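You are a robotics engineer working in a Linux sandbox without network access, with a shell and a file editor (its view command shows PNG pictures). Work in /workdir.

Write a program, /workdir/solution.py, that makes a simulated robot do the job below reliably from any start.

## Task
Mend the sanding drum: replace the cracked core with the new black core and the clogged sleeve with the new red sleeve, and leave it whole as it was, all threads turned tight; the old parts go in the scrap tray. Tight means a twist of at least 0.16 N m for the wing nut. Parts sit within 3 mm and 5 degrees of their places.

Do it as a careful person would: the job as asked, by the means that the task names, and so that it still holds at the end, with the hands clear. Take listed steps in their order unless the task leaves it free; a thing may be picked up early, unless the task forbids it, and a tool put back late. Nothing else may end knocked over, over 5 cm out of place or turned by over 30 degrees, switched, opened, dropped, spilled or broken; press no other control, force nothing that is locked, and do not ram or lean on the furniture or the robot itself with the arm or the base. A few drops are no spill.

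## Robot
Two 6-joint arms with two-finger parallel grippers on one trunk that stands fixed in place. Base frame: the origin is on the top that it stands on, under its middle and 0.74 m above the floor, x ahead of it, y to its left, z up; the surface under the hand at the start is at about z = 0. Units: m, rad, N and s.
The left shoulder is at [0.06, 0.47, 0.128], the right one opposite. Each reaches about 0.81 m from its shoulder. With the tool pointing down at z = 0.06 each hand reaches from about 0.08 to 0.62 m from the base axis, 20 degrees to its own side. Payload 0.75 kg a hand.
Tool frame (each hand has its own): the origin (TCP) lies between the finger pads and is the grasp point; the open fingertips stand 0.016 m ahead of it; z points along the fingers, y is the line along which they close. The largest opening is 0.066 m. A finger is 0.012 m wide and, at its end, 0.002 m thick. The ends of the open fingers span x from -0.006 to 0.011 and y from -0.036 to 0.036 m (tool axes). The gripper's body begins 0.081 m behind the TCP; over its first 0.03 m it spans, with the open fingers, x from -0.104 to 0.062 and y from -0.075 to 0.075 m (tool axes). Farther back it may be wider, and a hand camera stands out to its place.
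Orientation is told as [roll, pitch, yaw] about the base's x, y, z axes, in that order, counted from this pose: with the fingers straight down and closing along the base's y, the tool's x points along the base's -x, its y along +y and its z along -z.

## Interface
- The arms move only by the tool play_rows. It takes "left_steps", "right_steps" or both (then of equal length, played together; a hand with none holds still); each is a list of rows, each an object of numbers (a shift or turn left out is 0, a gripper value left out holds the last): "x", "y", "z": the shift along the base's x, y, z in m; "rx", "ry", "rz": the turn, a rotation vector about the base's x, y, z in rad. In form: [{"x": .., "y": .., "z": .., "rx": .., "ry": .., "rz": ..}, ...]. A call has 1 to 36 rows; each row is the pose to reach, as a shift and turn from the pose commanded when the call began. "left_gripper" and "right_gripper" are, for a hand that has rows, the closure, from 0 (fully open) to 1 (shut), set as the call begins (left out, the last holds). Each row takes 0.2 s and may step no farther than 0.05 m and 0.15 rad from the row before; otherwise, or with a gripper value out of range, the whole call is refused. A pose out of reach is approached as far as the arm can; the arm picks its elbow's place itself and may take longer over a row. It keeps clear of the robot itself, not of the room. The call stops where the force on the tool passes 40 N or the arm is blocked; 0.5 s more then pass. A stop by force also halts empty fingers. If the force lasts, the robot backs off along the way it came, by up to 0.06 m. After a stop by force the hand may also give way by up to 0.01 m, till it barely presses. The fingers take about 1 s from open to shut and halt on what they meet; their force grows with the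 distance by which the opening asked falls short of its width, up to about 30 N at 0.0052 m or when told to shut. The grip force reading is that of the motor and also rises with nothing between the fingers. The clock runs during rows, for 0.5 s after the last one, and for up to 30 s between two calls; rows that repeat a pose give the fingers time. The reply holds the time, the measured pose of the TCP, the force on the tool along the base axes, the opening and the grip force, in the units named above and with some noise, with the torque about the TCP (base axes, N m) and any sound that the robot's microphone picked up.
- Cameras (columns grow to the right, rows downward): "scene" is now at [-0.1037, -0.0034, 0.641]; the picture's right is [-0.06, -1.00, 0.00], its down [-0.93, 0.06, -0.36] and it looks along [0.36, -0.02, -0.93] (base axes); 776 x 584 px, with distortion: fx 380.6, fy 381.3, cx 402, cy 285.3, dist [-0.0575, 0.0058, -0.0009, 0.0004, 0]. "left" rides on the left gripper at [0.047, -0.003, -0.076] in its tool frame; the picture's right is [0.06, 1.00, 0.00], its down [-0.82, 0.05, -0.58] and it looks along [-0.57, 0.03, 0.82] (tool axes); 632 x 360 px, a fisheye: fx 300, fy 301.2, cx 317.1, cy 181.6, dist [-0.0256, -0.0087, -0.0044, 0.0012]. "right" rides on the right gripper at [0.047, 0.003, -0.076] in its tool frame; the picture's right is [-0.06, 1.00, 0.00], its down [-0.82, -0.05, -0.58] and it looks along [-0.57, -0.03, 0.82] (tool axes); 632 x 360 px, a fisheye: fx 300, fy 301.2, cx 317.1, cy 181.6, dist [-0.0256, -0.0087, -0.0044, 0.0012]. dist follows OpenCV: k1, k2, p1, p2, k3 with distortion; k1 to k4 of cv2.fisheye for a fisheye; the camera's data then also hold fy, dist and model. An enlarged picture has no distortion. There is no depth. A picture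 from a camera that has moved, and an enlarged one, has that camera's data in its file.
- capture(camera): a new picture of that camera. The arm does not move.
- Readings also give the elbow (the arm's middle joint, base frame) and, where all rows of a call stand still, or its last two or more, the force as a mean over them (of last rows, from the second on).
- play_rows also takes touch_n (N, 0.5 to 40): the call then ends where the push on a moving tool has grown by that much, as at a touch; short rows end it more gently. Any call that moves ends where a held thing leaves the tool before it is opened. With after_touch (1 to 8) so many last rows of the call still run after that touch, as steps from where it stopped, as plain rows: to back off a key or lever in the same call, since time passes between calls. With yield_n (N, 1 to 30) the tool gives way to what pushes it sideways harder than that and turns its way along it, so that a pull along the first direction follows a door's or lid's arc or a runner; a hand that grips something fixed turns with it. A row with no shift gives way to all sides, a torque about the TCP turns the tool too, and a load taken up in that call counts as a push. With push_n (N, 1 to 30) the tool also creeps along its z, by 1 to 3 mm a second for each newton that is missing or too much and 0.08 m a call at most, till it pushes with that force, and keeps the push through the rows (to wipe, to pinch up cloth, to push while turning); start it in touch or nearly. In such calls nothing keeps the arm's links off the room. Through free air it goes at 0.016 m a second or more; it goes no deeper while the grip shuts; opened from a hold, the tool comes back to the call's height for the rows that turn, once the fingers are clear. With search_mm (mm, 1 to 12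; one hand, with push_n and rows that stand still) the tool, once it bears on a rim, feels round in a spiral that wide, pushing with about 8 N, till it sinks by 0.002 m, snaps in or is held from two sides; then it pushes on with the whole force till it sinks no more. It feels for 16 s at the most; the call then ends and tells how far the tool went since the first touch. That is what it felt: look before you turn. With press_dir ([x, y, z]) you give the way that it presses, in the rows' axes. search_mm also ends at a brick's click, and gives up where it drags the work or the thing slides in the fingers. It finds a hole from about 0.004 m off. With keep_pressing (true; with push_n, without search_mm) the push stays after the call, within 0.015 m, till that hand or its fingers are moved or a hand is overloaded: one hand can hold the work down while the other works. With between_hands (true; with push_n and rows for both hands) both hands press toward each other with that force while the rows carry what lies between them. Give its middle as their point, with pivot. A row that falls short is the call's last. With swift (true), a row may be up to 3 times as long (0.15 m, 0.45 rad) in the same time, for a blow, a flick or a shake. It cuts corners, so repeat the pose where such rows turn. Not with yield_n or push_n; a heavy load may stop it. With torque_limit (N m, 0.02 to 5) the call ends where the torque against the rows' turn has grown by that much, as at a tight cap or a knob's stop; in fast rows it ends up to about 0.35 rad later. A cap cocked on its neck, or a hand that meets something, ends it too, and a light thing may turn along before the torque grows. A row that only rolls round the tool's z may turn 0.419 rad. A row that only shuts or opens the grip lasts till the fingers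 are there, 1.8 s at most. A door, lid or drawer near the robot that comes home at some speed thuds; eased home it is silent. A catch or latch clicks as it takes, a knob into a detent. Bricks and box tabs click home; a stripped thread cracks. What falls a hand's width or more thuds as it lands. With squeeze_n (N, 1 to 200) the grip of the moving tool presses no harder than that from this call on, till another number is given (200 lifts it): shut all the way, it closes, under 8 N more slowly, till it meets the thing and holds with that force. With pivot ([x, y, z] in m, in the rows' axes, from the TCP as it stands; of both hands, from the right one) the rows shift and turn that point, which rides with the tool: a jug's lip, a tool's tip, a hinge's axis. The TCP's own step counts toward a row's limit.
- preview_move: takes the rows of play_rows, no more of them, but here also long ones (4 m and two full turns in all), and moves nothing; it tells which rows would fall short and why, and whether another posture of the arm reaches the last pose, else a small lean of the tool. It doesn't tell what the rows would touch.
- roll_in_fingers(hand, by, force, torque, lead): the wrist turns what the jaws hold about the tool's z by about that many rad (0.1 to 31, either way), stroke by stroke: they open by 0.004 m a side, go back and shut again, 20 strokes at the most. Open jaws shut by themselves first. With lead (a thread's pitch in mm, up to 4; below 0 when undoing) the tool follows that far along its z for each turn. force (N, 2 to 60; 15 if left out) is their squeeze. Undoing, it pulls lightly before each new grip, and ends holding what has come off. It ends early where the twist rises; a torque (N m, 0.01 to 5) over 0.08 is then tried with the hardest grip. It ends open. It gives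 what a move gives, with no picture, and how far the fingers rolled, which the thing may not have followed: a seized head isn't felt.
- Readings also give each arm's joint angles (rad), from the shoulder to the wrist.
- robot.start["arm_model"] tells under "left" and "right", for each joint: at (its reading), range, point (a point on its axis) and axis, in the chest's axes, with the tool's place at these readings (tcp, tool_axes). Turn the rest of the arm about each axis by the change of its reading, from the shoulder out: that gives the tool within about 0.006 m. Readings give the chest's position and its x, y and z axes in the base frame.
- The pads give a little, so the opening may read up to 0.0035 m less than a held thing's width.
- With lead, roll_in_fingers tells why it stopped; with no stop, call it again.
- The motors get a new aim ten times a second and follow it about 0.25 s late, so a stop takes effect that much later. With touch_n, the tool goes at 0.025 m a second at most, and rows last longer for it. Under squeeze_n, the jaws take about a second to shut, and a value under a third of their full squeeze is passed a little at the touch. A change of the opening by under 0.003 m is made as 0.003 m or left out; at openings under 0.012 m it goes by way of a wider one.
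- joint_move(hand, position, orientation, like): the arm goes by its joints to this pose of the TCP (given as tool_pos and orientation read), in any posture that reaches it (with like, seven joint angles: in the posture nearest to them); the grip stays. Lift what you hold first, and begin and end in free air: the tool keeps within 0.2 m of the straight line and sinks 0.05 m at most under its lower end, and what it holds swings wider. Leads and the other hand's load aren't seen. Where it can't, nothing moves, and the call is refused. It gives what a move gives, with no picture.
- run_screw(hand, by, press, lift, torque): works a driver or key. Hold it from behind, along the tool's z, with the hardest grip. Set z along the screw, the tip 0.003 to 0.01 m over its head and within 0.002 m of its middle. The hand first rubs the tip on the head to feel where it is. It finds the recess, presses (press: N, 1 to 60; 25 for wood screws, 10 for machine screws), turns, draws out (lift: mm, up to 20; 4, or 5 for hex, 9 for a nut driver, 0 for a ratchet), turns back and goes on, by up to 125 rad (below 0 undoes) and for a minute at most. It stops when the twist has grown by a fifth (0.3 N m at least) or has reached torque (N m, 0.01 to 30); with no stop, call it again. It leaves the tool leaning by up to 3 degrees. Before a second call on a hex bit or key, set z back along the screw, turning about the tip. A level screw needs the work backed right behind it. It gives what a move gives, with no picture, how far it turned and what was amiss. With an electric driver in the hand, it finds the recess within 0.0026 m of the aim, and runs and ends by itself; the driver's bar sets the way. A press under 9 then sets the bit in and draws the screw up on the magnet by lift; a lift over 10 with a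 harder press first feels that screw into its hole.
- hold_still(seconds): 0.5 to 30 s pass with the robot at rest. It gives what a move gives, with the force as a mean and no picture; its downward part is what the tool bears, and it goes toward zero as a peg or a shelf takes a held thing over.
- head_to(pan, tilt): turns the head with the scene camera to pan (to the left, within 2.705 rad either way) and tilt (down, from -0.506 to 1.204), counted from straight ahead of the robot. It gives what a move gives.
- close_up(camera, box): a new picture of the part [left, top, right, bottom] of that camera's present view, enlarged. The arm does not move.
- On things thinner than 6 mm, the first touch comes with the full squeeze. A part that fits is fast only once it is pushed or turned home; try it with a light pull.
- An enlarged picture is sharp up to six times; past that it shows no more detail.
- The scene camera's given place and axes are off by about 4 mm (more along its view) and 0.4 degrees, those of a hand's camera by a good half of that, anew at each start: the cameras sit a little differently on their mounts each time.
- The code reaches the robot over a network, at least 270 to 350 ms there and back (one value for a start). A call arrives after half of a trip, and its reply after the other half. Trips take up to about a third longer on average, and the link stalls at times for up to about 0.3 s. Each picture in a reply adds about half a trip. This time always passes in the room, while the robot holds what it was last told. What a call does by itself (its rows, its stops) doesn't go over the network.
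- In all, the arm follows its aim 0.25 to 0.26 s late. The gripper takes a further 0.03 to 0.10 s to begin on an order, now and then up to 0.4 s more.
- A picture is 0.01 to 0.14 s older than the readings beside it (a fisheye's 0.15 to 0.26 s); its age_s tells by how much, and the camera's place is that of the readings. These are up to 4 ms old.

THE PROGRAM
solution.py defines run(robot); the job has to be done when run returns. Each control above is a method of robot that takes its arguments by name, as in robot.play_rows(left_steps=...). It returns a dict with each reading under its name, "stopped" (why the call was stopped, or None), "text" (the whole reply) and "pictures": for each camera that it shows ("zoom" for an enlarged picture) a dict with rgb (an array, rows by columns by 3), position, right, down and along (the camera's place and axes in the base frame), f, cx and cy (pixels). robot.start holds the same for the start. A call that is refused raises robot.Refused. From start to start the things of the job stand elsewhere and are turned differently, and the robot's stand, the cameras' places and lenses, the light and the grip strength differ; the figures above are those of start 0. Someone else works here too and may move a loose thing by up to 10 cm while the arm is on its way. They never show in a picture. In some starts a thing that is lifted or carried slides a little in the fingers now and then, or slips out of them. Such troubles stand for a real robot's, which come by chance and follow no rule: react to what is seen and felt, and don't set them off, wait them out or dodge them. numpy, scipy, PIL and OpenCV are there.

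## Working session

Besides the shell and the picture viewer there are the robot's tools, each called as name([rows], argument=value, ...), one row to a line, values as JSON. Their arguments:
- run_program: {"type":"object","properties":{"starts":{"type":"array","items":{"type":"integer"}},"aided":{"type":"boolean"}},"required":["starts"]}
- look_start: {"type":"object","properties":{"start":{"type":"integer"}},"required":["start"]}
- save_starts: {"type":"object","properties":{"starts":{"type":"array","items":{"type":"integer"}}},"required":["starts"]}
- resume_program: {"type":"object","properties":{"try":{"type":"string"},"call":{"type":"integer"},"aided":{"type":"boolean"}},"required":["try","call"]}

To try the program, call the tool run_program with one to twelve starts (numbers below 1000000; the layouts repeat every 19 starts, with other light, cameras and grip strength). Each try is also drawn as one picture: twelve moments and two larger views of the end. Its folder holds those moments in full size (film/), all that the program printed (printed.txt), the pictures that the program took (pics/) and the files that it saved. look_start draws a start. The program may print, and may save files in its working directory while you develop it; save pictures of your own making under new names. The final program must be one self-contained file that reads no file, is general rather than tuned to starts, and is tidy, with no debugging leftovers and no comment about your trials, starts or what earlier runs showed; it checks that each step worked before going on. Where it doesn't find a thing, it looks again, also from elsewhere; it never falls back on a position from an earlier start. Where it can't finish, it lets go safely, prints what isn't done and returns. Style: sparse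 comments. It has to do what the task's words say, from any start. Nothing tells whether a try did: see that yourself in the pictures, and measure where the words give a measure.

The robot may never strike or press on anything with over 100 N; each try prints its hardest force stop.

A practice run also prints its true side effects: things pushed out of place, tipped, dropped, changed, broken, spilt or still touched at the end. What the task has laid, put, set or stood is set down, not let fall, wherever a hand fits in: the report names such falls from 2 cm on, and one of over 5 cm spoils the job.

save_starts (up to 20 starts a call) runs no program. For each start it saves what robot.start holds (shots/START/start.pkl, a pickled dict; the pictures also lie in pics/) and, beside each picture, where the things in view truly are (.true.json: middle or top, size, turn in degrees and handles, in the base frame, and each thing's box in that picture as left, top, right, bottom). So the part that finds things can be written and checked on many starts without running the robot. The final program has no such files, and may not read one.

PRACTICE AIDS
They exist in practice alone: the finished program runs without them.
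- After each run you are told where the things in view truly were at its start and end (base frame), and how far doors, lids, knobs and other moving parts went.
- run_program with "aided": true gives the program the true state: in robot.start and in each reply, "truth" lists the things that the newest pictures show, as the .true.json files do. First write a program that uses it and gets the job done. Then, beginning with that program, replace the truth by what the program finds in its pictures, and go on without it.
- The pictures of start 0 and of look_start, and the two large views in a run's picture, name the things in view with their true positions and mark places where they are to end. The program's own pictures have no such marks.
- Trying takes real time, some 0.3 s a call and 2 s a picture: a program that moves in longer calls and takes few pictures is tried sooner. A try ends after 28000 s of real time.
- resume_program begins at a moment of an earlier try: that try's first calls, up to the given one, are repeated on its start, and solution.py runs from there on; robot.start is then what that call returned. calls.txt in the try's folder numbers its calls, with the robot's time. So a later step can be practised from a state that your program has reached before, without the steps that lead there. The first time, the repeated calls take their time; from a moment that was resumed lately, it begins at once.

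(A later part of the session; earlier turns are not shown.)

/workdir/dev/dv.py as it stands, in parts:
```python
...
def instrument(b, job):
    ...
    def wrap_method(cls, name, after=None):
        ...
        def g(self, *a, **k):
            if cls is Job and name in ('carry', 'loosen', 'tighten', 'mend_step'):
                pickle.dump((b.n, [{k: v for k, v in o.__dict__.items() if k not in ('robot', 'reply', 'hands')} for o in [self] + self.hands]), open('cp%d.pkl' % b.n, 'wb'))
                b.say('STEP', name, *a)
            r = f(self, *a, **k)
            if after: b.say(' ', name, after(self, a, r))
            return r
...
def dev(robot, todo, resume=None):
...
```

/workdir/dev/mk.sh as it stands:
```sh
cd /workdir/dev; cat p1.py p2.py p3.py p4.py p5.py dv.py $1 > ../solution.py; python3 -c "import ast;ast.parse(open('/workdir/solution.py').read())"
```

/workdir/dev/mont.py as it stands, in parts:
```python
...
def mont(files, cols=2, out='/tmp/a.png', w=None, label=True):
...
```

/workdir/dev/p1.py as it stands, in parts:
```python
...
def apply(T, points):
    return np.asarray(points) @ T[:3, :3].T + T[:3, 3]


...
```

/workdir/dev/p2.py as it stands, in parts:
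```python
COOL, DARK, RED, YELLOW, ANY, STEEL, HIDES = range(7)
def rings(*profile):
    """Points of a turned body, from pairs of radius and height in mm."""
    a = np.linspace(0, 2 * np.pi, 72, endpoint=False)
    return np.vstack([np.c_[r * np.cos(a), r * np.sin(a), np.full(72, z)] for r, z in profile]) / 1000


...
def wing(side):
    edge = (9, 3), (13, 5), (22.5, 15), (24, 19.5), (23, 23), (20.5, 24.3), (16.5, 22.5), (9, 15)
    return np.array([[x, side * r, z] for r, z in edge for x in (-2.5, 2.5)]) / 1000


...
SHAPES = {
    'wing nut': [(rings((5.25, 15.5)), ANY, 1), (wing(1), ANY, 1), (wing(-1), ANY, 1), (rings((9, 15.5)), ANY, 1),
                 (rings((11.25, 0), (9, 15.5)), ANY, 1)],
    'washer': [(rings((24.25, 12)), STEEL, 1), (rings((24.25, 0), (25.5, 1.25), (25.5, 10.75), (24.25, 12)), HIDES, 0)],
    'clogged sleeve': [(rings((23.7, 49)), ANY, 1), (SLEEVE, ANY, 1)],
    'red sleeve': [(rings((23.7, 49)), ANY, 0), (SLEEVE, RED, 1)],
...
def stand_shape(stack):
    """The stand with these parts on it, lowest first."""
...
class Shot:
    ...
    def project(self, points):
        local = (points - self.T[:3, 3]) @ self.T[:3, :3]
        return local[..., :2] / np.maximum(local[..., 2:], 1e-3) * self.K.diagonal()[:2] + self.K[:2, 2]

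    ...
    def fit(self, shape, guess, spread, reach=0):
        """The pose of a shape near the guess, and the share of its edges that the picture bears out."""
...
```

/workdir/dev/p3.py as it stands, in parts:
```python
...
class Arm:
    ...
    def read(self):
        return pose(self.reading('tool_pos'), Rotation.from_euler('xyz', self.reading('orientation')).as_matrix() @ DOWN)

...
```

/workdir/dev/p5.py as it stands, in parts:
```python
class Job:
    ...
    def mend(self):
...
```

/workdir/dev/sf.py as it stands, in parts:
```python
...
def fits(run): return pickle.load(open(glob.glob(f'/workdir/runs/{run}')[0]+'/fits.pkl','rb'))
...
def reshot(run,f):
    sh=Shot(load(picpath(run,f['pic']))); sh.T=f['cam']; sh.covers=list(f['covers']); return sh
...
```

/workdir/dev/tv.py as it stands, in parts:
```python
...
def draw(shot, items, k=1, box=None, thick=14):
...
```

View /tmp/a.png

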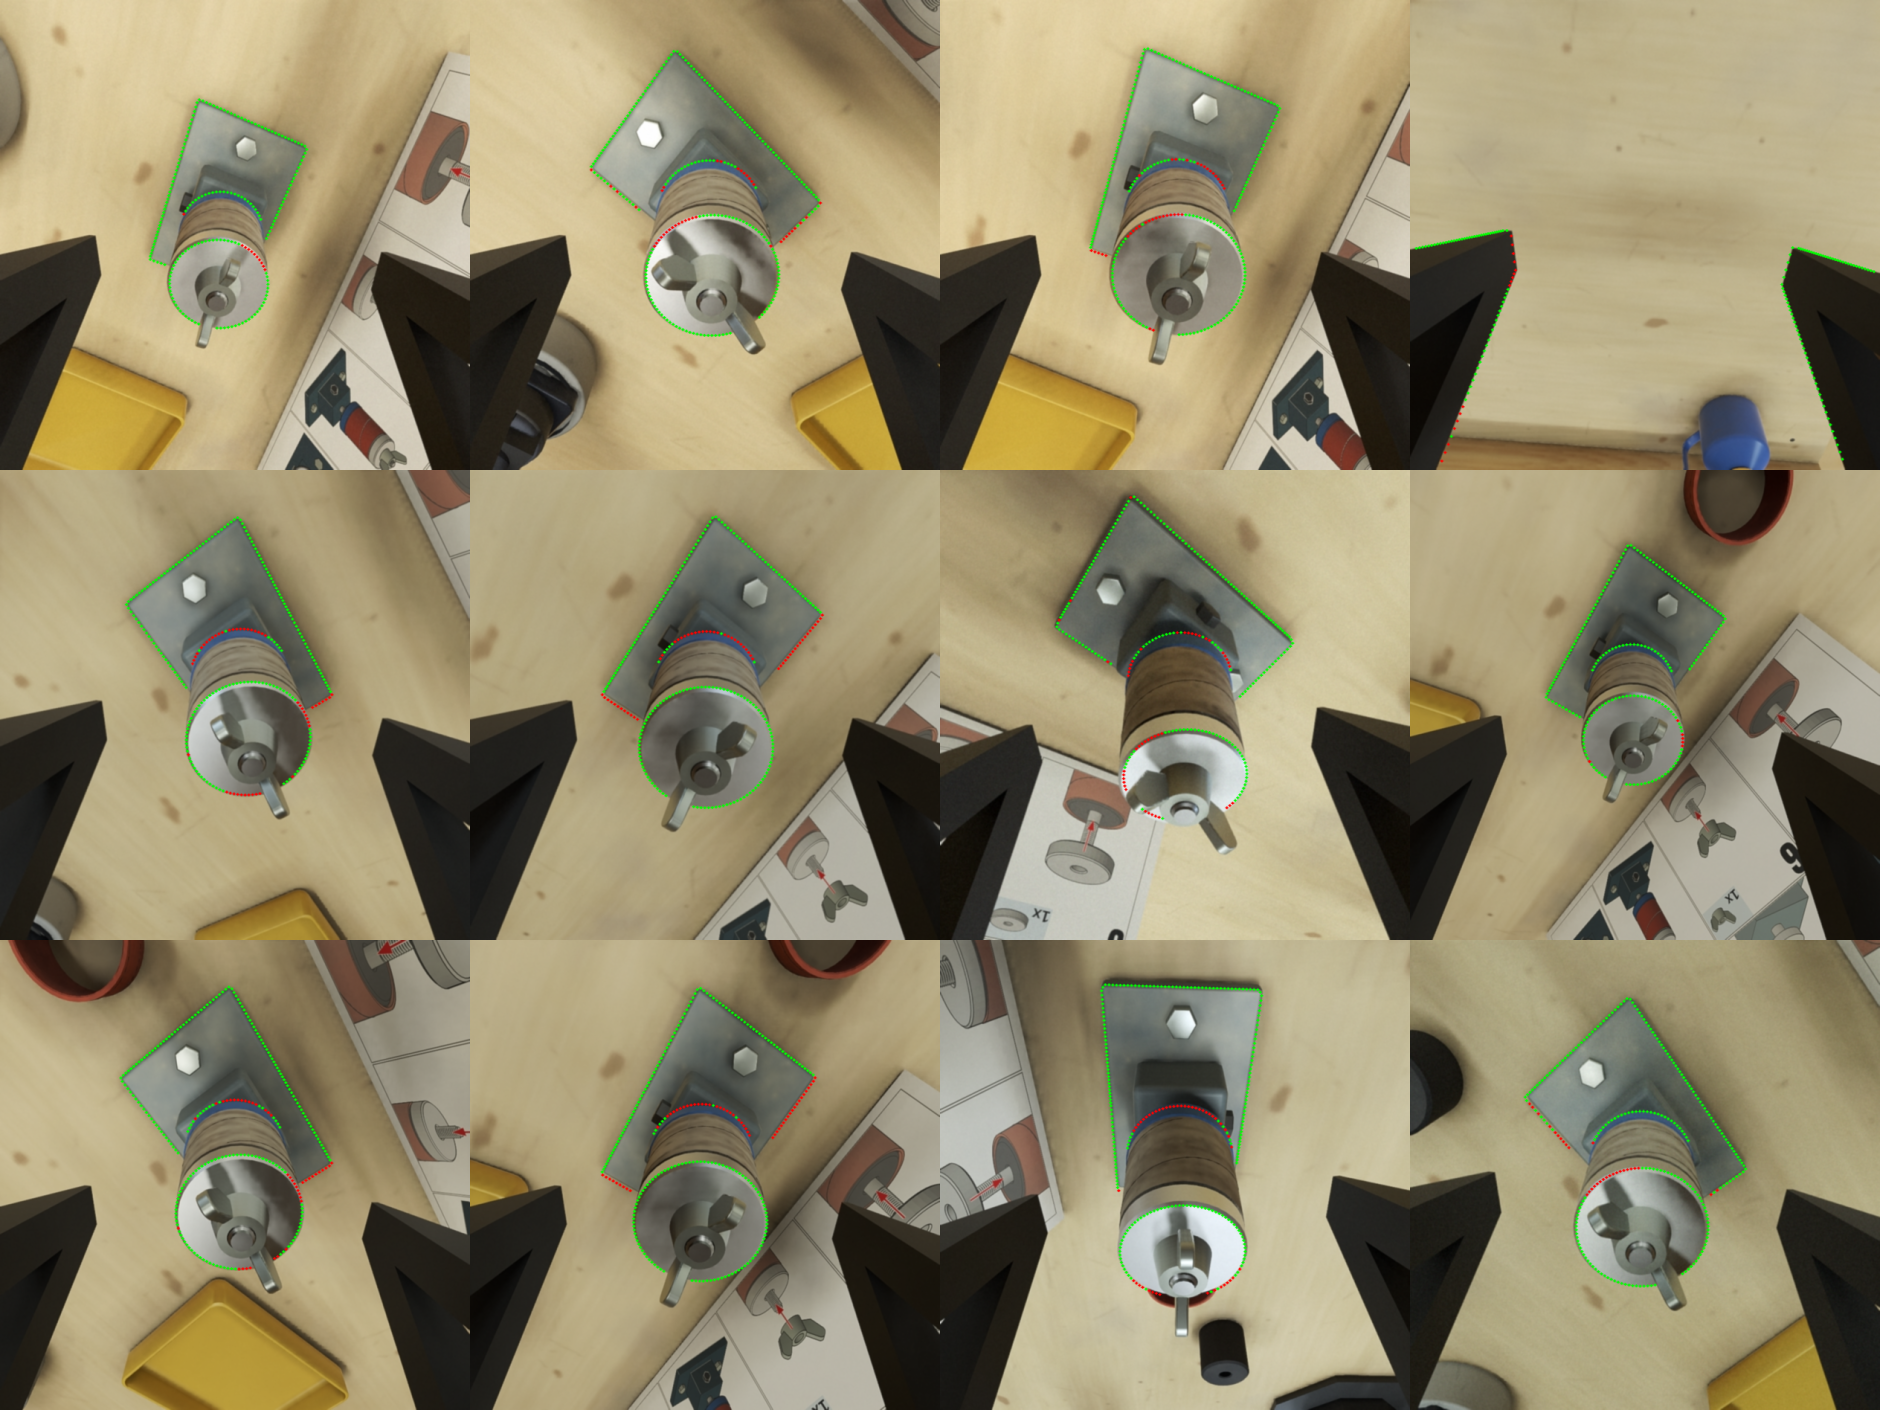

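```bash
cd /workdir/dev; cat > t9.py <<'E'
from sf import *
FULL=['cracked core','clogged sleeve','washer','wing nut']
body=(rings((24.25, 0), (25.5, 1.25), (25.5, 10.75), (24.25, 12)), HIDES, 0)
V={'top ANY':[(rings((24.25, 12)), ANY, 1),body],'top STEEL':[(rings((24.25, 12)), STEEL, 1),body],
   'cham COOL':[(rings((24.25, 12),(25.5,10.75)), COOL, 1),body],'cham STEEL':[(rings((24.25, 12),(25.5,10.75)), STEEL, 1),body],
   'cham2 STEEL':[(rings((24.5, 12),(25.5,11)), STEEL, 1),body],'cham3 STEEL':[(rings((24., 12),(25.5,10.5)), STEEL, 1),body],
   'cham4 COOL':[(rings((24., 12),(25.5,10.5)), COOL, 1),body]}
S=[]
for run in sorted(glob.glob('/workdir/runs/016*')):
    run=run.split('/')[-1]
    for f in fits(run):
        if f['who']=='see_stand' and not (run.endswith('20') and f['pic']==23): S.append((reshot(run,f),f))
for k,v in V.items():
    SHAPES['washer']=v
    q=[sh.fit(stand_shape(FULL),f['guess'],f['spread'],f['reach'])[1] for sh,f in S]
    print(k,np.mean(q).round(3),(np.array(q)*100).astype(int))
E
python3 t9.py
```

```text
top ANY 0.926 [ 94  96 100  97  94  95 100  87  89  95  97  91  76 100 100  93  92  99  81  92  72  82 100  88  89  95  94  92  93  97  98  88  90  87]
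top STEEL 0.854 [ 82  83 100  80  85  78 100  75  89  67  97  91  73  80 100  76  91  99  77  92  91  82 100  78  89  68  90  92  73  78  98  72  90  73]
cham COOL 0.845 [ 96  84  50  82  96  89  47  84  98  92  92  89  98  92  50  80  99  87  95  90  97  84  57  74  99  92  94  70  96  88  63  72 100  84]
cham STEEL 0.903 [100 100  72 100  98  95  50 100  98  77  92 100 100 100  56 100  99  70  84  97  99  94  61  99  99  69  94 100 100 100  59 100 100  98]
cham2 STEEL 0.903 [100 100  57 100  98  95  51 100  99  70  97 100 100 100  70 100  99  67  92  97 100  94  60  99  99  67  76 100 100  97  80  99 100  98]
cham3 STEEL 0.909 [ 94  99  76 100  98  97  50 100  93  77  92  94 100 100  56 100  99  75  95  97 100  93  62  99  99  76  74  93 100  99  97  99 100  98]
cham4 COOL 0.849 [90 84 50 83 96 89 47 85 93 90 92 92 98 92 69 79 99 91 93 96 90 81 54 73 99 97 94 94 91 83 60 71 96 84]
```

```bash
cd /workdir/dev; cat > t9.py <<'E'
from sf import *
FULL=['cracked core','clogged sleeve','washer','wing nut']
body=(rings((24.25, 0), (25.5, 1.25), (25.5, 10.75), (24.25, 12)), HIDES, 0)
V={'cham STEEL':[(rings((24.25, 12),(25.5,10.75)), STEEL, 1),body],
   'both A A':[(rings((24.25, 12)), ANY, 1),(rings((25.5,10.75)), ANY, 1),body],
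   'both S S':[(rings((24.25, 12)), STEEL, 1),(rings((25.5,10.75)), STEEL, 1),body],
   'both A S':[(rings((24.25, 12)), ANY, 1),(rings((25.5,10.75)), STEEL, 1),body],
   'both S A':[(rings((24.25, 12)), STEEL, 1),(rings((25.5,10.75)), ANY, 1),body],
   }
S=[]
for run in sorted(glob.glob('/workdir/runs/016*')):
    run=run.split('/')[-1]
    for f in fits(run):
        if f['who']=='see_stand' and not (run.endswith('20') and f['pic']==23): S.append((reshot(run,f),f))
ims=[]
for k,v in V.items():
    SHAPES['washer']=v
    R=[sh.fit(stand_shape(FULL),f['guess'],f['spread'],f['reach']) for sh,f in S]; q=[r[1] for r in R]
    print(k,np.mean(q).round(3),(np.array(q)*100).astype(int))
    if k in('cham STEEL','both S S'):
        for i in (2,6,9,17):
            c=S[i][0].project(apply(R[i][0],[0,0,.13])).astype(int)
            ims.append(draw(S[i][0],[(stand_shape(FULL),R[i][0])],k=2,box=[c[0]-130,c[1]-150,c[0]+130,c[1]+130],thick=18))
mont(ims,4,w=480)
E
python3 t9.py
```

```text
cham STEEL 0.903 [100 100  72 100  98  95  50 100  98  77  92 100 100 100  56 100  99  70  84  97  99  94  61  99  99  69  94 100 100 100  59 100 100  98]
both A A 0.927 [ 95  99  98  99  96 100 100  91  90  96  97  90  94 100 100  96  56  95  88  91  64  95 100  91  80  95  83  92  94  98  99  93  90  92]
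both S S 0.935 [ 95  99  98  99  96 100 100  91  90  91  97  90  94 100 100  96  92  95  88  87  95  59 100  91  89  96  83  87  94  98  99  93  90  92]
both A S 0.945 [ 95  99  98  99  96 100 100  91  90  91  97  93  94 100 100  96  92  95  89  86  91  93 100  91  80  96  89  92  94  98  99  93  90  93]
both S A 0.901 [ 95  99  98  99  96  57 100  91  89  96  97  90  94  59 100  96  92  95  90  85  95  60 100  91  91  96  83  92  94  54  99  92  90  93]
```

View /tmp/a.png

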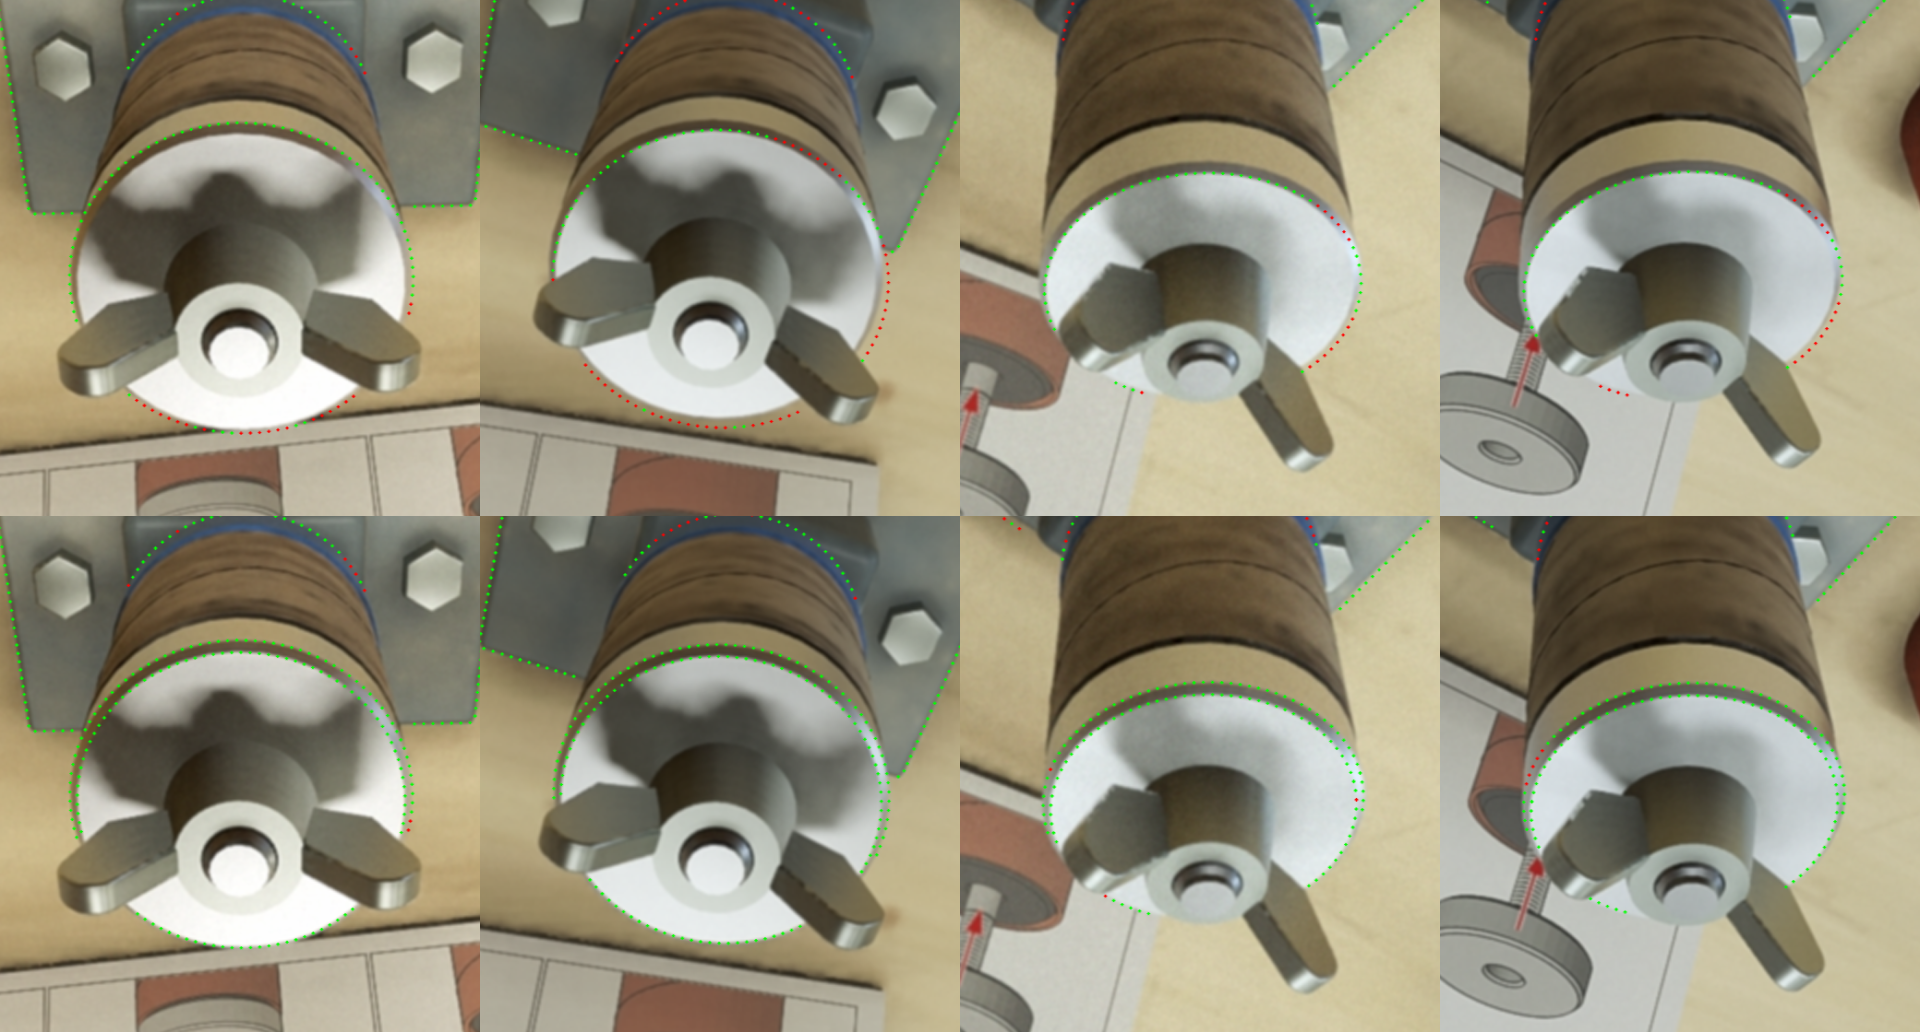

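```bash
cd /workdir/dev; python3 - <<'E'
s=open('p2.py').read()
s=s.replace("""    'washer': [(rings((24.25, 12)), STEEL, 1), (rings((24.25, 0), (25.5, 1.25), (25.5, 10.75), (24.25, 12)), HIDES, 0)],""",
"""    'washer': [(rings((24.25, 12)), ANY, 1), (rings((25.5, 10.75)), STEEL, 1),
               (rings((24.25, 0), (25.5, 1.25), (25.5, 10.75), (24.25, 12)), HIDES, 0)],""")
s=s.replace("""[(rings((5.25, 15.5)), ANY, 1), (wing(1), ANY, 1), (wing(-1), ANY, 1), (rings((9, 15.5)), ANY, 1),
                 (rings((11.25, 0), (9, 15.5)), ANY, 1)]""","""[(rings((5.25, 14.2)), ANY, 1), (wing(1), ANY, 1), (wing(-1), ANY, 1), (rings((9, 14.2)), ANY, 1),
                 (rings((11.25, 0), (9, 14.2)), ANY, 1)]""")
s=s.replace("edge = (9, 3), (13, 5), (22.5, 15), (24, 19.5), (23, 23), (20.5, 24.3), (16.5, 22.5), (9, 15)","edge = (9, 2), (13, 4), (22.5, 14), (24, 18.5), (23, 22), (20.5, 23.3), (16.5, 21.5), (9, 14)")
open('p2.py','w').write(s)
E
cat > e13.py <<'E'
def run(robot):
    dev(robot, lambda job, b: job.mend())
E
sh mk.sh e13.py
```

```text
(no output)
```

run_program(starts=[0,1,7,10,18,20], aided=true)

```text
start 0: the program ran to its end; ended at 59 s after 27 calls; force stops 0; side effects: none; picture: runs/017_start0/film.png
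truly, at the start (base frame, m): guide wheel middle [0.2, -0.01, 0.068], turned -90.0 degrees; black core middle [0.18, 0.303, 0.025], turned 166.0 degrees; red sleeve middle [0.007, 0.253, 0.025], turned -158.0 degrees; clamp washer middle [0.2, -0.01, 0.13], turned -90.0 degrees; wing nut middle [0.2, -0.01, 0.149], turned -90.0 degrees; cracked core middle [0.2, -0.01, 0.099], turned -90.0 degrees; clogged sleeve middle [0.2, -0.01, 0.099], turned -90.0 degrees; scrap tray top [0.161, -0.278, 0.004], turned -99.0 degrees; oil can middle [0.53, 0.52, 0.093], turned -60.0 degrees; scrap tray middle [0.161, -0.278, 0.018], turned -99.0 degrees
truly, at the end (base frame, m): guide wheel middle [0.2, -0.01, 0.068], turned -90.0 degrees; black core middle [0.18, 0.303, 0.025], turned 166.0 degrees; red sleeve middle [0.007, 0.253, 0.025], turned -158.0 degrees; clamp washer middle [0.2, -0.01, 0.13], turned -90.0 degrees; wing nut middle [0.2, -0.01, 0.149], turned -90.0 degrees; cracked core middle [0.2, -0.01, 0.099], turned -90.0 degrees; clogged sleeve middle [0.2, -0.01, 0.099], turned -90.0 degrees; scrap tray top [0.161, -0.278, 0.004], turned -99.0 degrees; leaflet middle [0.416, -0.065, 0.133], turned -84.0 degrees; scrap tray middle [0.161, -0.278, 0.018], turned -99.0 degrees; oil can middle [0.53, 0.52, 0.093], turned -60.0 degrees
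FAIL 27 PicklingError("Can't pickle <class '<run_path>.Chain'>: import of module '<run_path>' failed")

start 1: the program ran to its end; ended at 56 s after 28 calls; force stops 0; side effects: none; picture: runs/017_start1/film.png
truly, at the start (base frame, m): guide wheel middle [0.3, 0.09, 0.068], turned -90.0 degrees; black core middle [0.197, 0.394, 0.025], turned 142.0 degrees; red sleeve middle [0.212, 0.269, 0.025], turned 114.0 degrees; clamp washer middle [0.3, 0.09, 0.13], turned -90.0 degrees; wing nut middle [0.3, 0.09, 0.149], turned -90.0 degrees; clogged sleeve middle [0.3, 0.09, 0.099], turned -90.0 degrees; scrap tray top [0.167, -0.215, 0.004], turned -93.0 degrees; scrap tray middle [0.167, -0.215, 0.018], turned -93.0 degrees
truly, at the end (base frame, m): guide wheel middle [0.3, 0.09, 0.068], turned -90.0 degrees; black core middle [0.197, 0.394, 0.025], turned 142.0 degrees; red sleeve middle [0.212, 0.269, 0.025], turned 114.0 degrees; clamp washer middle [0.3, 0.09, 0.13], turned -90.0 degrees; wing nut middle [0.3, 0.09, 0.149], turned -90.0 degrees; clogged sleeve middle [0.3, 0.09, 0.099], turned -90.0 degrees; scrap tray top [0.167, -0.215, 0.004], turned -93.0 degrees; leaflet middle [0.538, -0.018, 0.133], turned -82.0 degrees; scrap tray middle [0.167, -0.215, 0.018], turned -93.0 degrees
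FAIL 28 PicklingError("Can't pickle <class '<run_path>.Chain'>: import of module '<run_path>' failed")

start 7: the program ran to its end; ended at 56 s after 29 calls; force stops 0; side effects: none; picture: runs/017_start7/film.png
truly, at the start (base frame, m): guide wheel middle [0.25, 0.09, 0.068], turned -90.0 degrees; black core middle [0.321, 0.333, 0.025], turned -32.0 degrees; red sleeve middle [0.227, 0.25, 0.025], turned -161.0 degrees; clamp washer middle [0.25, 0.09, 0.13], turned -90.0 degrees; wing nut middle [0.25, 0.09, 0.149], turned -90.0 degrees; clogged sleeve middle [0.25, 0.09, 0.099], turned -90.0 degrees; scrap tray top [0.114, -0.188, 0.004], turned -118.0 degrees; leaflet middle [0.533, 0.208, 0.133], turned -80.0 degrees
truly, at the end (base frame, m): guide wheel middle [0.25, 0.09, 0.068], turned -90.0 degrees; black core middle [0.321, 0.333, 0.025], turned -32.0 degrees; red sleeve middle [0.227, 0.25, 0.025], turned -161.0 degrees; clamp washer middle [0.25, 0.09, 0.13], turned -90.0 degrees; wing nut middle [0.25, 0.09, 0.149], turned -90.0 degrees; clogged sleeve middle [0.25, 0.09, 0.099], turned -90.0 degrees; scrap tray top [0.114, -0.188, 0.004], turned -118.0 degrees; scrap tray middle [0.114, -0.188, 0.018], turned -118.0 degrees; leaflet middle [0.533, 0.208, 0.133], turned -80.0 degrees; oil can middle [0.58, 0.62, 0.093], turned -60.0 degrees
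FAIL 29 PicklingError("Can't pickle <class '<run_path>.Chain'>: import of module '<run_path>' failed")

start 10: the program ran to its end; ended at 59 s after 29 calls; force stops 0; side effects: none; picture: runs/017_start10/film.png
truly, at the start (base frame, m): guide wheel middle [0.3, 0.04, 0.068], turned -90.0 degrees; black core middle [0.247, 0.283, 0.025], turned 170.0 degrees; red sleeve middle [0.294, 0.157, 0.025], turned -171.0 degrees; clamp washer middle [0.3, 0.04, 0.13], turned -90.0 degrees; wing nut middle [0.3, 0.04, 0.149], turned -90.0 degrees; clogged sleeve middle [0.3, 0.04, 0.099], turned -90.0 degrees; scrap tray top [0.174, -0.149, 0.004], turned -79.0 degrees
truly, at the end (base frame, m): guide wheel middle [0.3, 0.04, 0.068], turned -90.0 degrees; black core middle [0.247, 0.283, 0.025], turned 170.0 degrees; red sleeve middle [0.294, 0.157, 0.025], turned -171.0 degrees; clamp washer middle [0.3, 0.04, 0.13], turned -90.0 degrees; wing nut middle [0.3, 0.04, 0.149], turned -90.0 degrees; clogged sleeve middle [0.3, 0.04, 0.099], turned -90.0 degrees; scrap tray top [0.174, -0.149, 0.004], turned -79.0 degrees; leaflet middle [0.482, -0.077, 0.133], turned -89.0 degrees; scrap tray middle [0.174, -0.149, 0.018], turned -79.0 degrees; oil can middle [0.63, 0.57, 0.093], turned -60.0 degrees
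FAIL 29 PicklingError("Can't pickle <class '<run_path>.Chain'>: import of module '<run_path>' failed")

start 18: the program ran to its end; ended at 56 s after 29 calls; force stops 0; side effects: none; picture: runs/017_start18/film.png
truly, at the start (base frame, m): guide wheel middle [0.3, 0.09, 0.068], turned -90.0 degrees; black core middle [0.219, 0.196, 0.025], turned 176.0 degrees; red sleeve middle [0.308, 0.283, 0.025], turned 82.0 degrees; clamp washer middle [0.3, 0.09, 0.13], turned -90.0 degrees; wing nut middle [0.3, 0.09, 0.149], turned -90.0 degrees; clogged sleeve middle [0.3, 0.09, 0.099], turned -90.0 degrees; scrap tray top [0.272, -0.207, 0.004], turned -79.0 degrees; scrap tray middle [0.272, -0.207, 0.018], turned -79.0 degrees
truly, at the end (base frame, m): guide wheel middle [0.3, 0.09, 0.068], turned -90.0 degrees; black core middle [0.219, 0.196, 0.025], turned 176.0 degrees; red sleeve middle [0.308, 0.283, 0.025], turned 82.0 degrees; clamp washer middle [0.3, 0.09, 0.13], turned -90.0 degrees; wing nut middle [0.3, 0.09, 0.149], turned -90.0 degrees; clogged sleeve middle [0.3, 0.09, 0.099], turned -90.0 degrees; scrap tray top [0.272, -0.207, 0.004], turned -79.0 degrees; leaflet middle [0.553, -0.02, 0.133], turned -81.0 degrees; scrap tray middle [0.272, -0.207, 0.018], turned -79.0 degrees
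FAIL 29 PicklingError("Can't pickle <class '<run_path>.Chain'>: import of module '<run_path>' failed")

start 20: the program ran to its end; ended at 54 s after 29 calls; force stops 0; side effects: none; picture: runs/017_start20/film.png
truly, at the start (base frame, m): guide wheel middle [0.3, 0.09, 0.068], turned -90.0 degrees; black core middle [0.197, 0.394, 0.025], turned 142.0 degrees; red sleeve middle [0.212, 0.269, 0.025], turned 114.0 degrees; clamp washer middle [0.3, 0.09, 0.13], turned -90.0 degrees; wing nut middle [0.3, 0.09, 0.149], turned -90.0 degrees; clogged sleeve middle [0.3, 0.09, 0.099], turned -90.0 degrees; scrap tray top [0.167, -0.215, 0.004], turned -93.0 degrees; scrap tray middle [0.167, -0.215, 0.018], turned -93.0 degrees
truly, at the end (base frame, m): guide wheel middle [0.3, 0.09, 0.068], turned -90.0 degrees; black core middle [0.197, 0.394, 0.025], turned 142.0 degrees; red sleeve middle [0.212, 0.269, 0.025], turned 114.0 degrees; clamp washer middle [0.3, 0.09, 0.13], turned -90.0 degrees; wing nut middle [0.3, 0.09, 0.149], turned -90.0 degrees; clogged sleeve middle [0.3, 0.09, 0.099], turned -90.0 degrees; scrap tray top [0.167, -0.215, 0.004], turned -93.0 degrees; leaflet middle [0.538, -0.018, 0.133], turned -82.0 degrees; scrap tray middle [0.167, -0.215, 0.018], turned -93.0 degrees
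FAIL 29 PicklingError("Can't pickle <class '<run_path>.Chain'>: import of module '<run_path>' failed")
```

```bash
cd /workdir/dev; sed -i "s/if k not in ('robot', 'reply', 'hands')/if k not in ('robot', 'reply', 'hands', 'chain')/" dv.py; sh mk.sh e13.py; for s in 0 7 20; do grep -v "fit see_nut" ../runs/017_start$s/trace.txt | head -22; done
```

```text
7 11s     fit sight_fingers q0.99 [302.9 469.9 318.5] r[ -0.1 180.    0.3] d [ 1.7  0.3 -1.4]
7 11s   sight_fingers [ 1.7 -0.3 -1.4] r[ 0.2  0.  -0. ]
9 16s     fit see_stand q0.97 [195.6 -17.3   3.1] r[-1.4 -0.  -1.8] d [ -3.  -11.7   3.1]
9 16s   see_stand l [198.   -6.6   0. ] r[ 0.   0.  -1.3] off [-4.  2.  4. -7. 18.  4.] nut z135.7 yaw 89  wing nut [200 -10 149] y-90.0 t0
11 21s     fit see_stand q0.98 [200.3  -6.6  -1.1] r[ 0.3  0.1 -1.2] d [ 2.3  0.1 -1.1]
11 21s   see_stand l [199.6  -8.   -0.6] r[0. 0. 0.] off [-2. -2.  7. -7. 15. 28.] nut z136.2 yaw 90  wing nut [200 -10 149] y-90.0 t0
13 27s     fit see_stand q1.00 [197.4  -8.8  -0.1] r[-0.  -0.3 -0. ] d [-2.2 -0.8  0.4]
13 27s   see_stand l [197.1  -8.2  -0.1] r[ 0.   0.  -0.2] off [-4. -3. 10. -5. 15. 24.] nut z136.2 yaw 89  wing nut [200 -10 149] y-90.0 t0
15 31s     fit see_stand q0.99 [198.1  -6.5  -0.3] r[-0.   0.  -0.3] d [ 0.9  1.6 -0.2]
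15 31s   see_stand l [198.2  -6.7  -0.2] r[ 0.   0.  -0.3] off [-4. -2.  8. -5. 16. 22.] nut z135.9 yaw -90  wing nut [200 -10 149] y-90.0 t0
17 33s     fit sight_fingers q0.97 [ 297.6 -470.4  326.4] r[  1.  179.1   0.2] d [-0.5 -0.6  2.5]
17 33s   sight_fingers [-0.5  0.6  2.5] r[-0.  -0.  -0.4]
21 44s     fit see_stand q0.96 [198.5   2.5   2.4] r[ 2.3  0.2 -2.7] d [-0.1  8.1  2.4]
21 44s   see_stand r [197.7 -12.9  -0.1] r[ 0.   0.  -2.2] off [  5.   5.  -5. -14.  36.  -6.] nut z136.6 yaw 87  wing nut [200 -10 149] y-90.0 t0
23 48s     fit see_stand q1.00 [193.8 -12.3   1.2] r[-0.2 -0.1 -2.6] d [-3.9  0.6  1.3]
23 48s   see_stand r [196.1 -10.4   0.5] r[0.  0.  0.7] off [ -1.   6.  -4. -13.  32. -70.] nut z136.4 yaw -89  wing nut [200 -10 149] y-90.0 t0
25 54s     fit see_stand q1.00 [198.6 -12.   -1.3] r[-0.4  0.3  0.6] d [ 2.5 -1.5 -1.9]
25 54s   see_stand r [198.8 -11.   -0.9] r[0.  0.  0.2] off [  1.   2.   0. -14.  29. -61.] nut z136.7 yaw -90  wing nut [200 -10 149] y-90.0 t0
27 58s     fit see_stand q0.96 [197.  -11.9  -0.1] r[0.1 0.  0.6] d [-1.8 -0.9  0.8]
27 58s   see_stand r [197.1 -12.   -0. ] r[0.  0.  0.7] off [  1.   3.  -1. -14.  30. -61.] nut z136.4 yaw -90  wing nut [200 -10 149] y-90.0 t0
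27 58s FAIL Traceback (most recent call last):
  File "solution.py", line 947, in dev
7 11s     fit sight_fingers q1.00 [299.3 467.4 321.8] r[  -0.2 -179.8    0.3] d [ 0.3 -2.1  2.4]
7 11s   sight_fingers [0.3 2.1 2.4] r[-0.1 -0.  -0.1]
9 15s     fit see_stand q0.92 [245.   82.    2.1] r[-1.4  0.3 -1.8] d [-13.7 -10.2   2.1]
9 15s   see_stand l [254.3  94.   -0.1] r[ 0.  0. -0.] off [-14.   6.  -3. -16.  16.  15.] nut z135.7 yaw -90  wing nut [250  90 149] y-90.0 t0
11 20s     fit see_stand q0.95 [256.1  94.8  -1.7] r[ 0.3 -0.2  0.1] d [ 1.8  0.8 -1.7]
11 20s   see_stand l [254.6  94.   -0.8] r[0.  0.  1.4] off [-13.   1.   0. -13.  16.  39.] nut z136.0 yaw -89  wing nut [250  90 149] y-90.0 t0
13 26s     fit see_stand q1.00 [253.5  93.2  -0.8] r[-0.2 -0.2  1.4] d [-1.1 -0.7 -0. ]
13 26s   see_stand l [252.7  95.   -0.5] r[0.  0.  1.1] off [-14.  -2.   3. -12.  18.  32.] nut z136.3 yaw -89  wing nut [250  90 149] y-90.0 t0
15 30s     fit see_stand q0.96 [252.8  95.9  -0.4] r[0.1 0.1 1. ] d [0.1 0.9 0.1]
15 30s   see_stand l [253.3  95.6  -0.3] r[0.  0.  0.9] off [-14.  -2.   2. -13.  18.  32.] nut z136.0 yaw -88  wing nut [250  90 149] y-90.0 t0
17 32s     fit sight_fingers q0.92 [ 297.7 -471.2  324.9] r[  0.1 179.1  -0.1] d [-1.1 -1.1  1.2]
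17 32s   sight_fingers [-1.   1.1  1.2] r[-0.3  0.   0.1]
21 43s     fit see_stand q0.95 [271.4  88.2  -5.6] r[-1.2 -5.4  3.1] d [12.7 -4.  -5.6]
21 43s   see_stand r [253.2  87.8  -0.2] r[ 0.   0.  -3.2] off [-26.  -7. -10.  76.  22. 104.] nut z136.8 yaw 87  wing nut [250  90 149] y-90.0 t0
23 46s     fit see_stand q0.99 [252.   88.6   2.1] r[ 0.3 -0.1 -3.2] d [-1.2  0.8  2.3]
23 46s   see_stand r [252.5  88.3   0.6] r[ 0.   0.  -1.3] off [-33.  -5. -11.  84.  22.  63.] nut z136.6 yaw 88  wing nut [250  90 149] y-90.0 t0
26 51s     fit see_stand q0.98 [252.5  88.9   0.5] r[ 0.1  0.3 -1.2] d [ 0.   0.6 -0.1]
26 51s   see_stand r [253.3  88.9   0.3] r[ 0.   0.  -0.9] off [-32.  -4. -10.  83.  21.  60.] nut z136.7 yaw 89  wing nut [250  90 149] y-90.0 t0
29 55s     fit see_stand q0.94 [253.3  89.1   0.8] r[ 0.2 -0.1 -0.6] d [0.  0.2 0.6]
29 55s   see_stand r [252.9  88.4   0.6] r[ 0.   0.  -0.5] off [-33.  -4. -10.  83.  22.  57.] nut z136.5 yaw 89  wing nut [250  90 149] y-90.0 t0
29 55s FAIL Traceback (most recent call last):
  File "solution.py", line 947, in dev
7 10s     fit sight_fingers q1.00 [303.3 470.1 321.7] r[  -0.1 -179.9   -0.2] d [ 3.  -0.2  1.3]
7 10s   sight_fingers [3.  0.2 1.3] r[ 0.1 -0.  -0.2]
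9 15s     fit see_stand q0.94 [301.6  92.7   0.6] r[ 0.5 -0.6 -1.3] d [0.3 1.  0.6]
9 15s   see_stand l [300.1  90.4   0. ] r[ 0.   0.  -0.5] off [-8.  1.  1. 14. -4.  7.] nut z135.7 yaw 89  wing nut [300  90 149] y-90.0 t0
11 19s     fit see_stand q0.94 [302.7  92.2  -1.5] r[ 0.5 -0.1 -0.5] d [ 2.6  1.7 -1.6]
11 19s   see_stand l [301.6  90.1  -0.7] r[0.  0.  1.2] off [-6. -4.  6. 17. -7. 40.] nut z136.4 yaw -89  wing nut [300  90 149] y-90.0 t0
13 25s     fit see_stand q1.00 [299.3  86.9  -0.1] r[-0.6 -0.1  1.3] d [-2.3 -3.1  0.6]
13 25s   see_stand l [298.9  90.    0. ] r[0.  0.  1.1] off [-7. -7. 10. 16. -4. 35.] nut z136.4 yaw -89  wing nut [300  90 149] y-90.0 t0
15 29s     fit see_stand q0.91 [299.1  92.3   0.2] r[0.1 0.1 1. ] d [0.2 2.3 0.2]
15 29s   see_stand l [299.6  91.8   0.1] r[0.  0.  0.9] off [-7. -6.  9. 16. -5. 34.] nut z136.1 yaw -89  wing nut [300  90 149] y-90.0 t0
17 31s     fit sight_fingers q0.93 [ 297.  -472.2  323.1] r[  0.4 179.2  -0.2] d [-0.3 -1.8 -0.3]
17 31s   sight_fingers [-0.3  1.8 -0.3] r[-0.2 -0.  -0.1]
21 41s     fit see_stand q0.93 [297.1 104.9   4.2] r[ 3.5  1.7 -3.3] d [-4.2 13.3  4.2]
21 41s   see_stand r [300.1  83.3  -0.2] r[ 0.   0.  -0.8] off [ 11.   0.  -3. -44.  44. -45.] nut z136.5 yaw 89  wing nut [300  90 149] y-90.0 t0
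23 45s     fit see_stand q0.99 [299.3  83.4   1.8] r[-0.  -0.1 -1.4] d [-0.8  0.1  1.9]
23 45s   see_stand r [299.7  84.4   0.7] r[ 0.   0.  -0.4] off [  8.   2.  -3. -39.  41. -65.] nut z136.6 yaw 89  wing nut [300  90 149] y-90.0 t0
26 49s     fit see_stand q0.86 [298.6  85.1   1. ] r[ 0.4  0.2 -0.3] d [-1.1  0.7  0.3]
26 49s   see_stand r [299.5  84.2   0.4] r[ 0.   0.  -0.7] off [  9.   5.  -7. -43.  44. -56.] nut z136.0 yaw 89  wing nut [300  90 149] y-90.0 t0
29 53s     fit see_stand q0.92 [299.9  84.7  -0.5] r[ 0.1 -0.  -0.4] d [ 0.4  0.6 -0.9]
29 53s   see_stand r [299.8  84.4  -0.4] r[ 0.   0.  -0.4] off [  9.   5.  -8. -43.  44. -57.] nut z136.3 yaw 89  wing nut [300  90 149] y-90.0 t0
29 53s FAIL Traceback (most recent call last):
  File "solution.py", line 947, in dev
```

run_program(starts=[0,1,7,10], aided=true)

```text
start 0: the program ran to its end; ended at 169 s after 67 calls; force stops 0; side effects: none; picture: runs/018_start0/film.png
truly, at the start (base frame, m): guide wheel middle [0.2, -0.01, 0.068], turned -90.0 degrees; black core middle [0.18, 0.303, 0.025], turned 166.0 degrees; red sleeve middle [0.007, 0.253, 0.025], turned -158.0 degrees; clamp washer middle [0.2, -0.01, 0.13], turned -90.0 degrees; wing nut middle [0.2, -0.01, 0.149], turned -90.0 degrees; cracked core middle [0.2, -0.01, 0.099], turned -90.0 degrees; clogged sleeve middle [0.2, -0.01, 0.099], turned -90.0 degrees; scrap tray top [0.161, -0.278, 0.004], turned -99.0 degrees; oil can middle [0.53, 0.52, 0.093], turned -60.0 degrees; scrap tray middle [0.161, -0.278, 0.018], turned -99.0 degrees
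truly, at the end (base frame, m): guide wheel middle [0.2, -0.01, 0.068], turned -90.0 degrees; black core middle [0.18, 0.303, 0.025], turned 166.0 degrees; red sleeve middle [0.007, 0.253, 0.025], turned -158.0 degrees; clamp washer middle [0.2, -0.01, 0.13], turned -90.0 degrees; wing nut middle [0.2, -0.01, 0.158], turned -90.0 degrees; cracked core middle [0.2, -0.01, 0.099], turned -90.0 degrees; clogged sleeve middle [0.2, -0.01, 0.099], turned -90.0 degrees; scrap tray top [0.161, -0.278, 0.004], turned -99.0 degrees; leaflet middle [0.416, -0.065, 0.133], turned -84.0 degrees; scrap tray middle [0.161, -0.278, 0.018], turned -99.0 degrees; oil can middle [0.53, 0.52, 0.093], turned -60.0 degrees
FAIL 67 Mishap('the right arm was stopped')

start 1: the program ran to its end; ended at 82 s after 39 calls; force stops 0; side effects: drum nut is still touched; picture: runs/018_start1/film.png
truly, at the start (base frame, m): guide wheel middle [0.3, 0.09, 0.068], turned -90.0 degrees; black core middle [0.197, 0.394, 0.025], turned 142.0 degrees; red sleeve middle [0.212, 0.269, 0.025], turned 114.0 degrees; clamp washer middle [0.3, 0.09, 0.13], turned -90.0 degrees; wing nut middle [0.3, 0.09, 0.149], turned -90.0 degrees; clogged sleeve middle [0.3, 0.09, 0.099], turned -90.0 degrees; scrap tray top [0.167, -0.215, 0.004], turned -93.0 degrees; scrap tray middle [0.167, -0.215, 0.018], turned -93.0 degrees
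truly, at the end (base frame, m): guide wheel middle [0.3, 0.09, 0.068], turned -90.0 degrees; black core middle [0.197, 0.394, 0.025], turned 142.0 degrees; red sleeve middle [0.212, 0.269, 0.025], turned 114.0 degrees; clamp washer middle [0.3, 0.09, 0.13], turned -90.0 degrees; wing nut middle [0.3, 0.09, 0.149], turned -85.0 degrees; clogged sleeve middle [0.3, 0.09, 0.099], turned -90.0 degrees; scrap tray top [0.167, -0.215, 0.004], turned -93.0 degrees; leaflet middle [0.538, -0.018, 0.133], turned -82.0 degrees; scrap tray middle [0.167, -0.215, 0.018], turned -93.0 degrees
FAIL 39 Mishap('the fingers lost the wings')

start 7: the program ran to its end; ended at 145 s after 57 calls; force stops 0; side effects: drum nut is still touched; picture: runs/018_start7/film.png
truly, at the start (base frame, m): guide wheel middle [0.25, 0.09, 0.068], turned -90.0 degrees; black core middle [0.321, 0.333, 0.025], turned -32.0 degrees; red sleeve middle [0.227, 0.25, 0.025], turned -161.0 degrees; clamp washer middle [0.25, 0.09, 0.13], turned -90.0 degrees; wing nut middle [0.25, 0.09, 0.149], turned -90.0 degrees; clogged sleeve middle [0.25, 0.09, 0.099], turned -90.0 degrees; scrap tray top [0.114, -0.188, 0.004], turned -118.0 degrees; leaflet middle [0.533, 0.208, 0.133], turned -80.0 degrees
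truly, at the end (base frame, m): guide wheel middle [0.25, 0.09, 0.068], turned -90.0 degrees; black core middle [0.321, 0.333, 0.025], turned -32.0 degrees; red sleeve middle [0.227, 0.25, 0.025], turned -161.0 degrees; clamp washer middle [0.25, 0.09, 0.13], turned -90.0 degrees; wing nut middle [0.25, 0.09, 0.156], turned 20.0 degrees; clogged sleeve middle [0.25, 0.09, 0.099], turned -90.0 degrees; scrap tray top [0.114, -0.188, 0.004], turned -118.0 degrees; leaflet middle [0.533, 0.208, 0.133], turned -80.0 degrees; scrap tray middle [0.114, -0.188, 0.018], turned -118.0 degrees
FAIL 57 Mishap('the fingers lost the wings')

start 10: the program ran to its end; ended at 161 s after 63 calls; force stops 0; side effects: none; picture: runs/018_start10/film.png
truly, at the start (base frame, m): guide wheel middle [0.3, 0.04, 0.068], turned -90.0 degrees; black core middle [0.247, 0.283, 0.025], turned 170.0 degrees; red sleeve middle [0.294, 0.157, 0.025], turned -171.0 degrees; clamp washer middle [0.3, 0.04, 0.13], turned -90.0 degrees; wing nut middle [0.3, 0.04, 0.149], turned -90.0 degrees; clogged sleeve middle [0.3, 0.04, 0.099], turned -90.0 degrees; scrap tray top [0.174, -0.149, 0.004], turned -79.0 degrees
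truly, at the end (base frame, m): guide wheel middle [0.3, 0.04, 0.068], turned -90.0 degrees; black core middle [0.247, 0.283, 0.025], turned 170.0 degrees; red sleeve middle [0.294, 0.157, 0.025], turned -171.0 degrees; clamp washer middle [0.3, 0.04, 0.13], turned -90.0 degrees; wing nut middle [0.3, 0.04, 0.157], turned -175.0 degrees; cracked core middle [0.3, 0.04, 0.099], turned -90.0 degrees; clogged sleeve middle [0.3, 0.04, 0.099], turned -90.0 degrees; scrap tray top [0.174, -0.149, 0.004], turned -79.0 degrees; leaflet middle [0.482, -0.077, 0.133], turned -89.0 degrees; scrap tray middle [0.174, -0.149, 0.018], turned -79.0 degrees
FAIL 63 Mishap('the fingers lost the wings')
```

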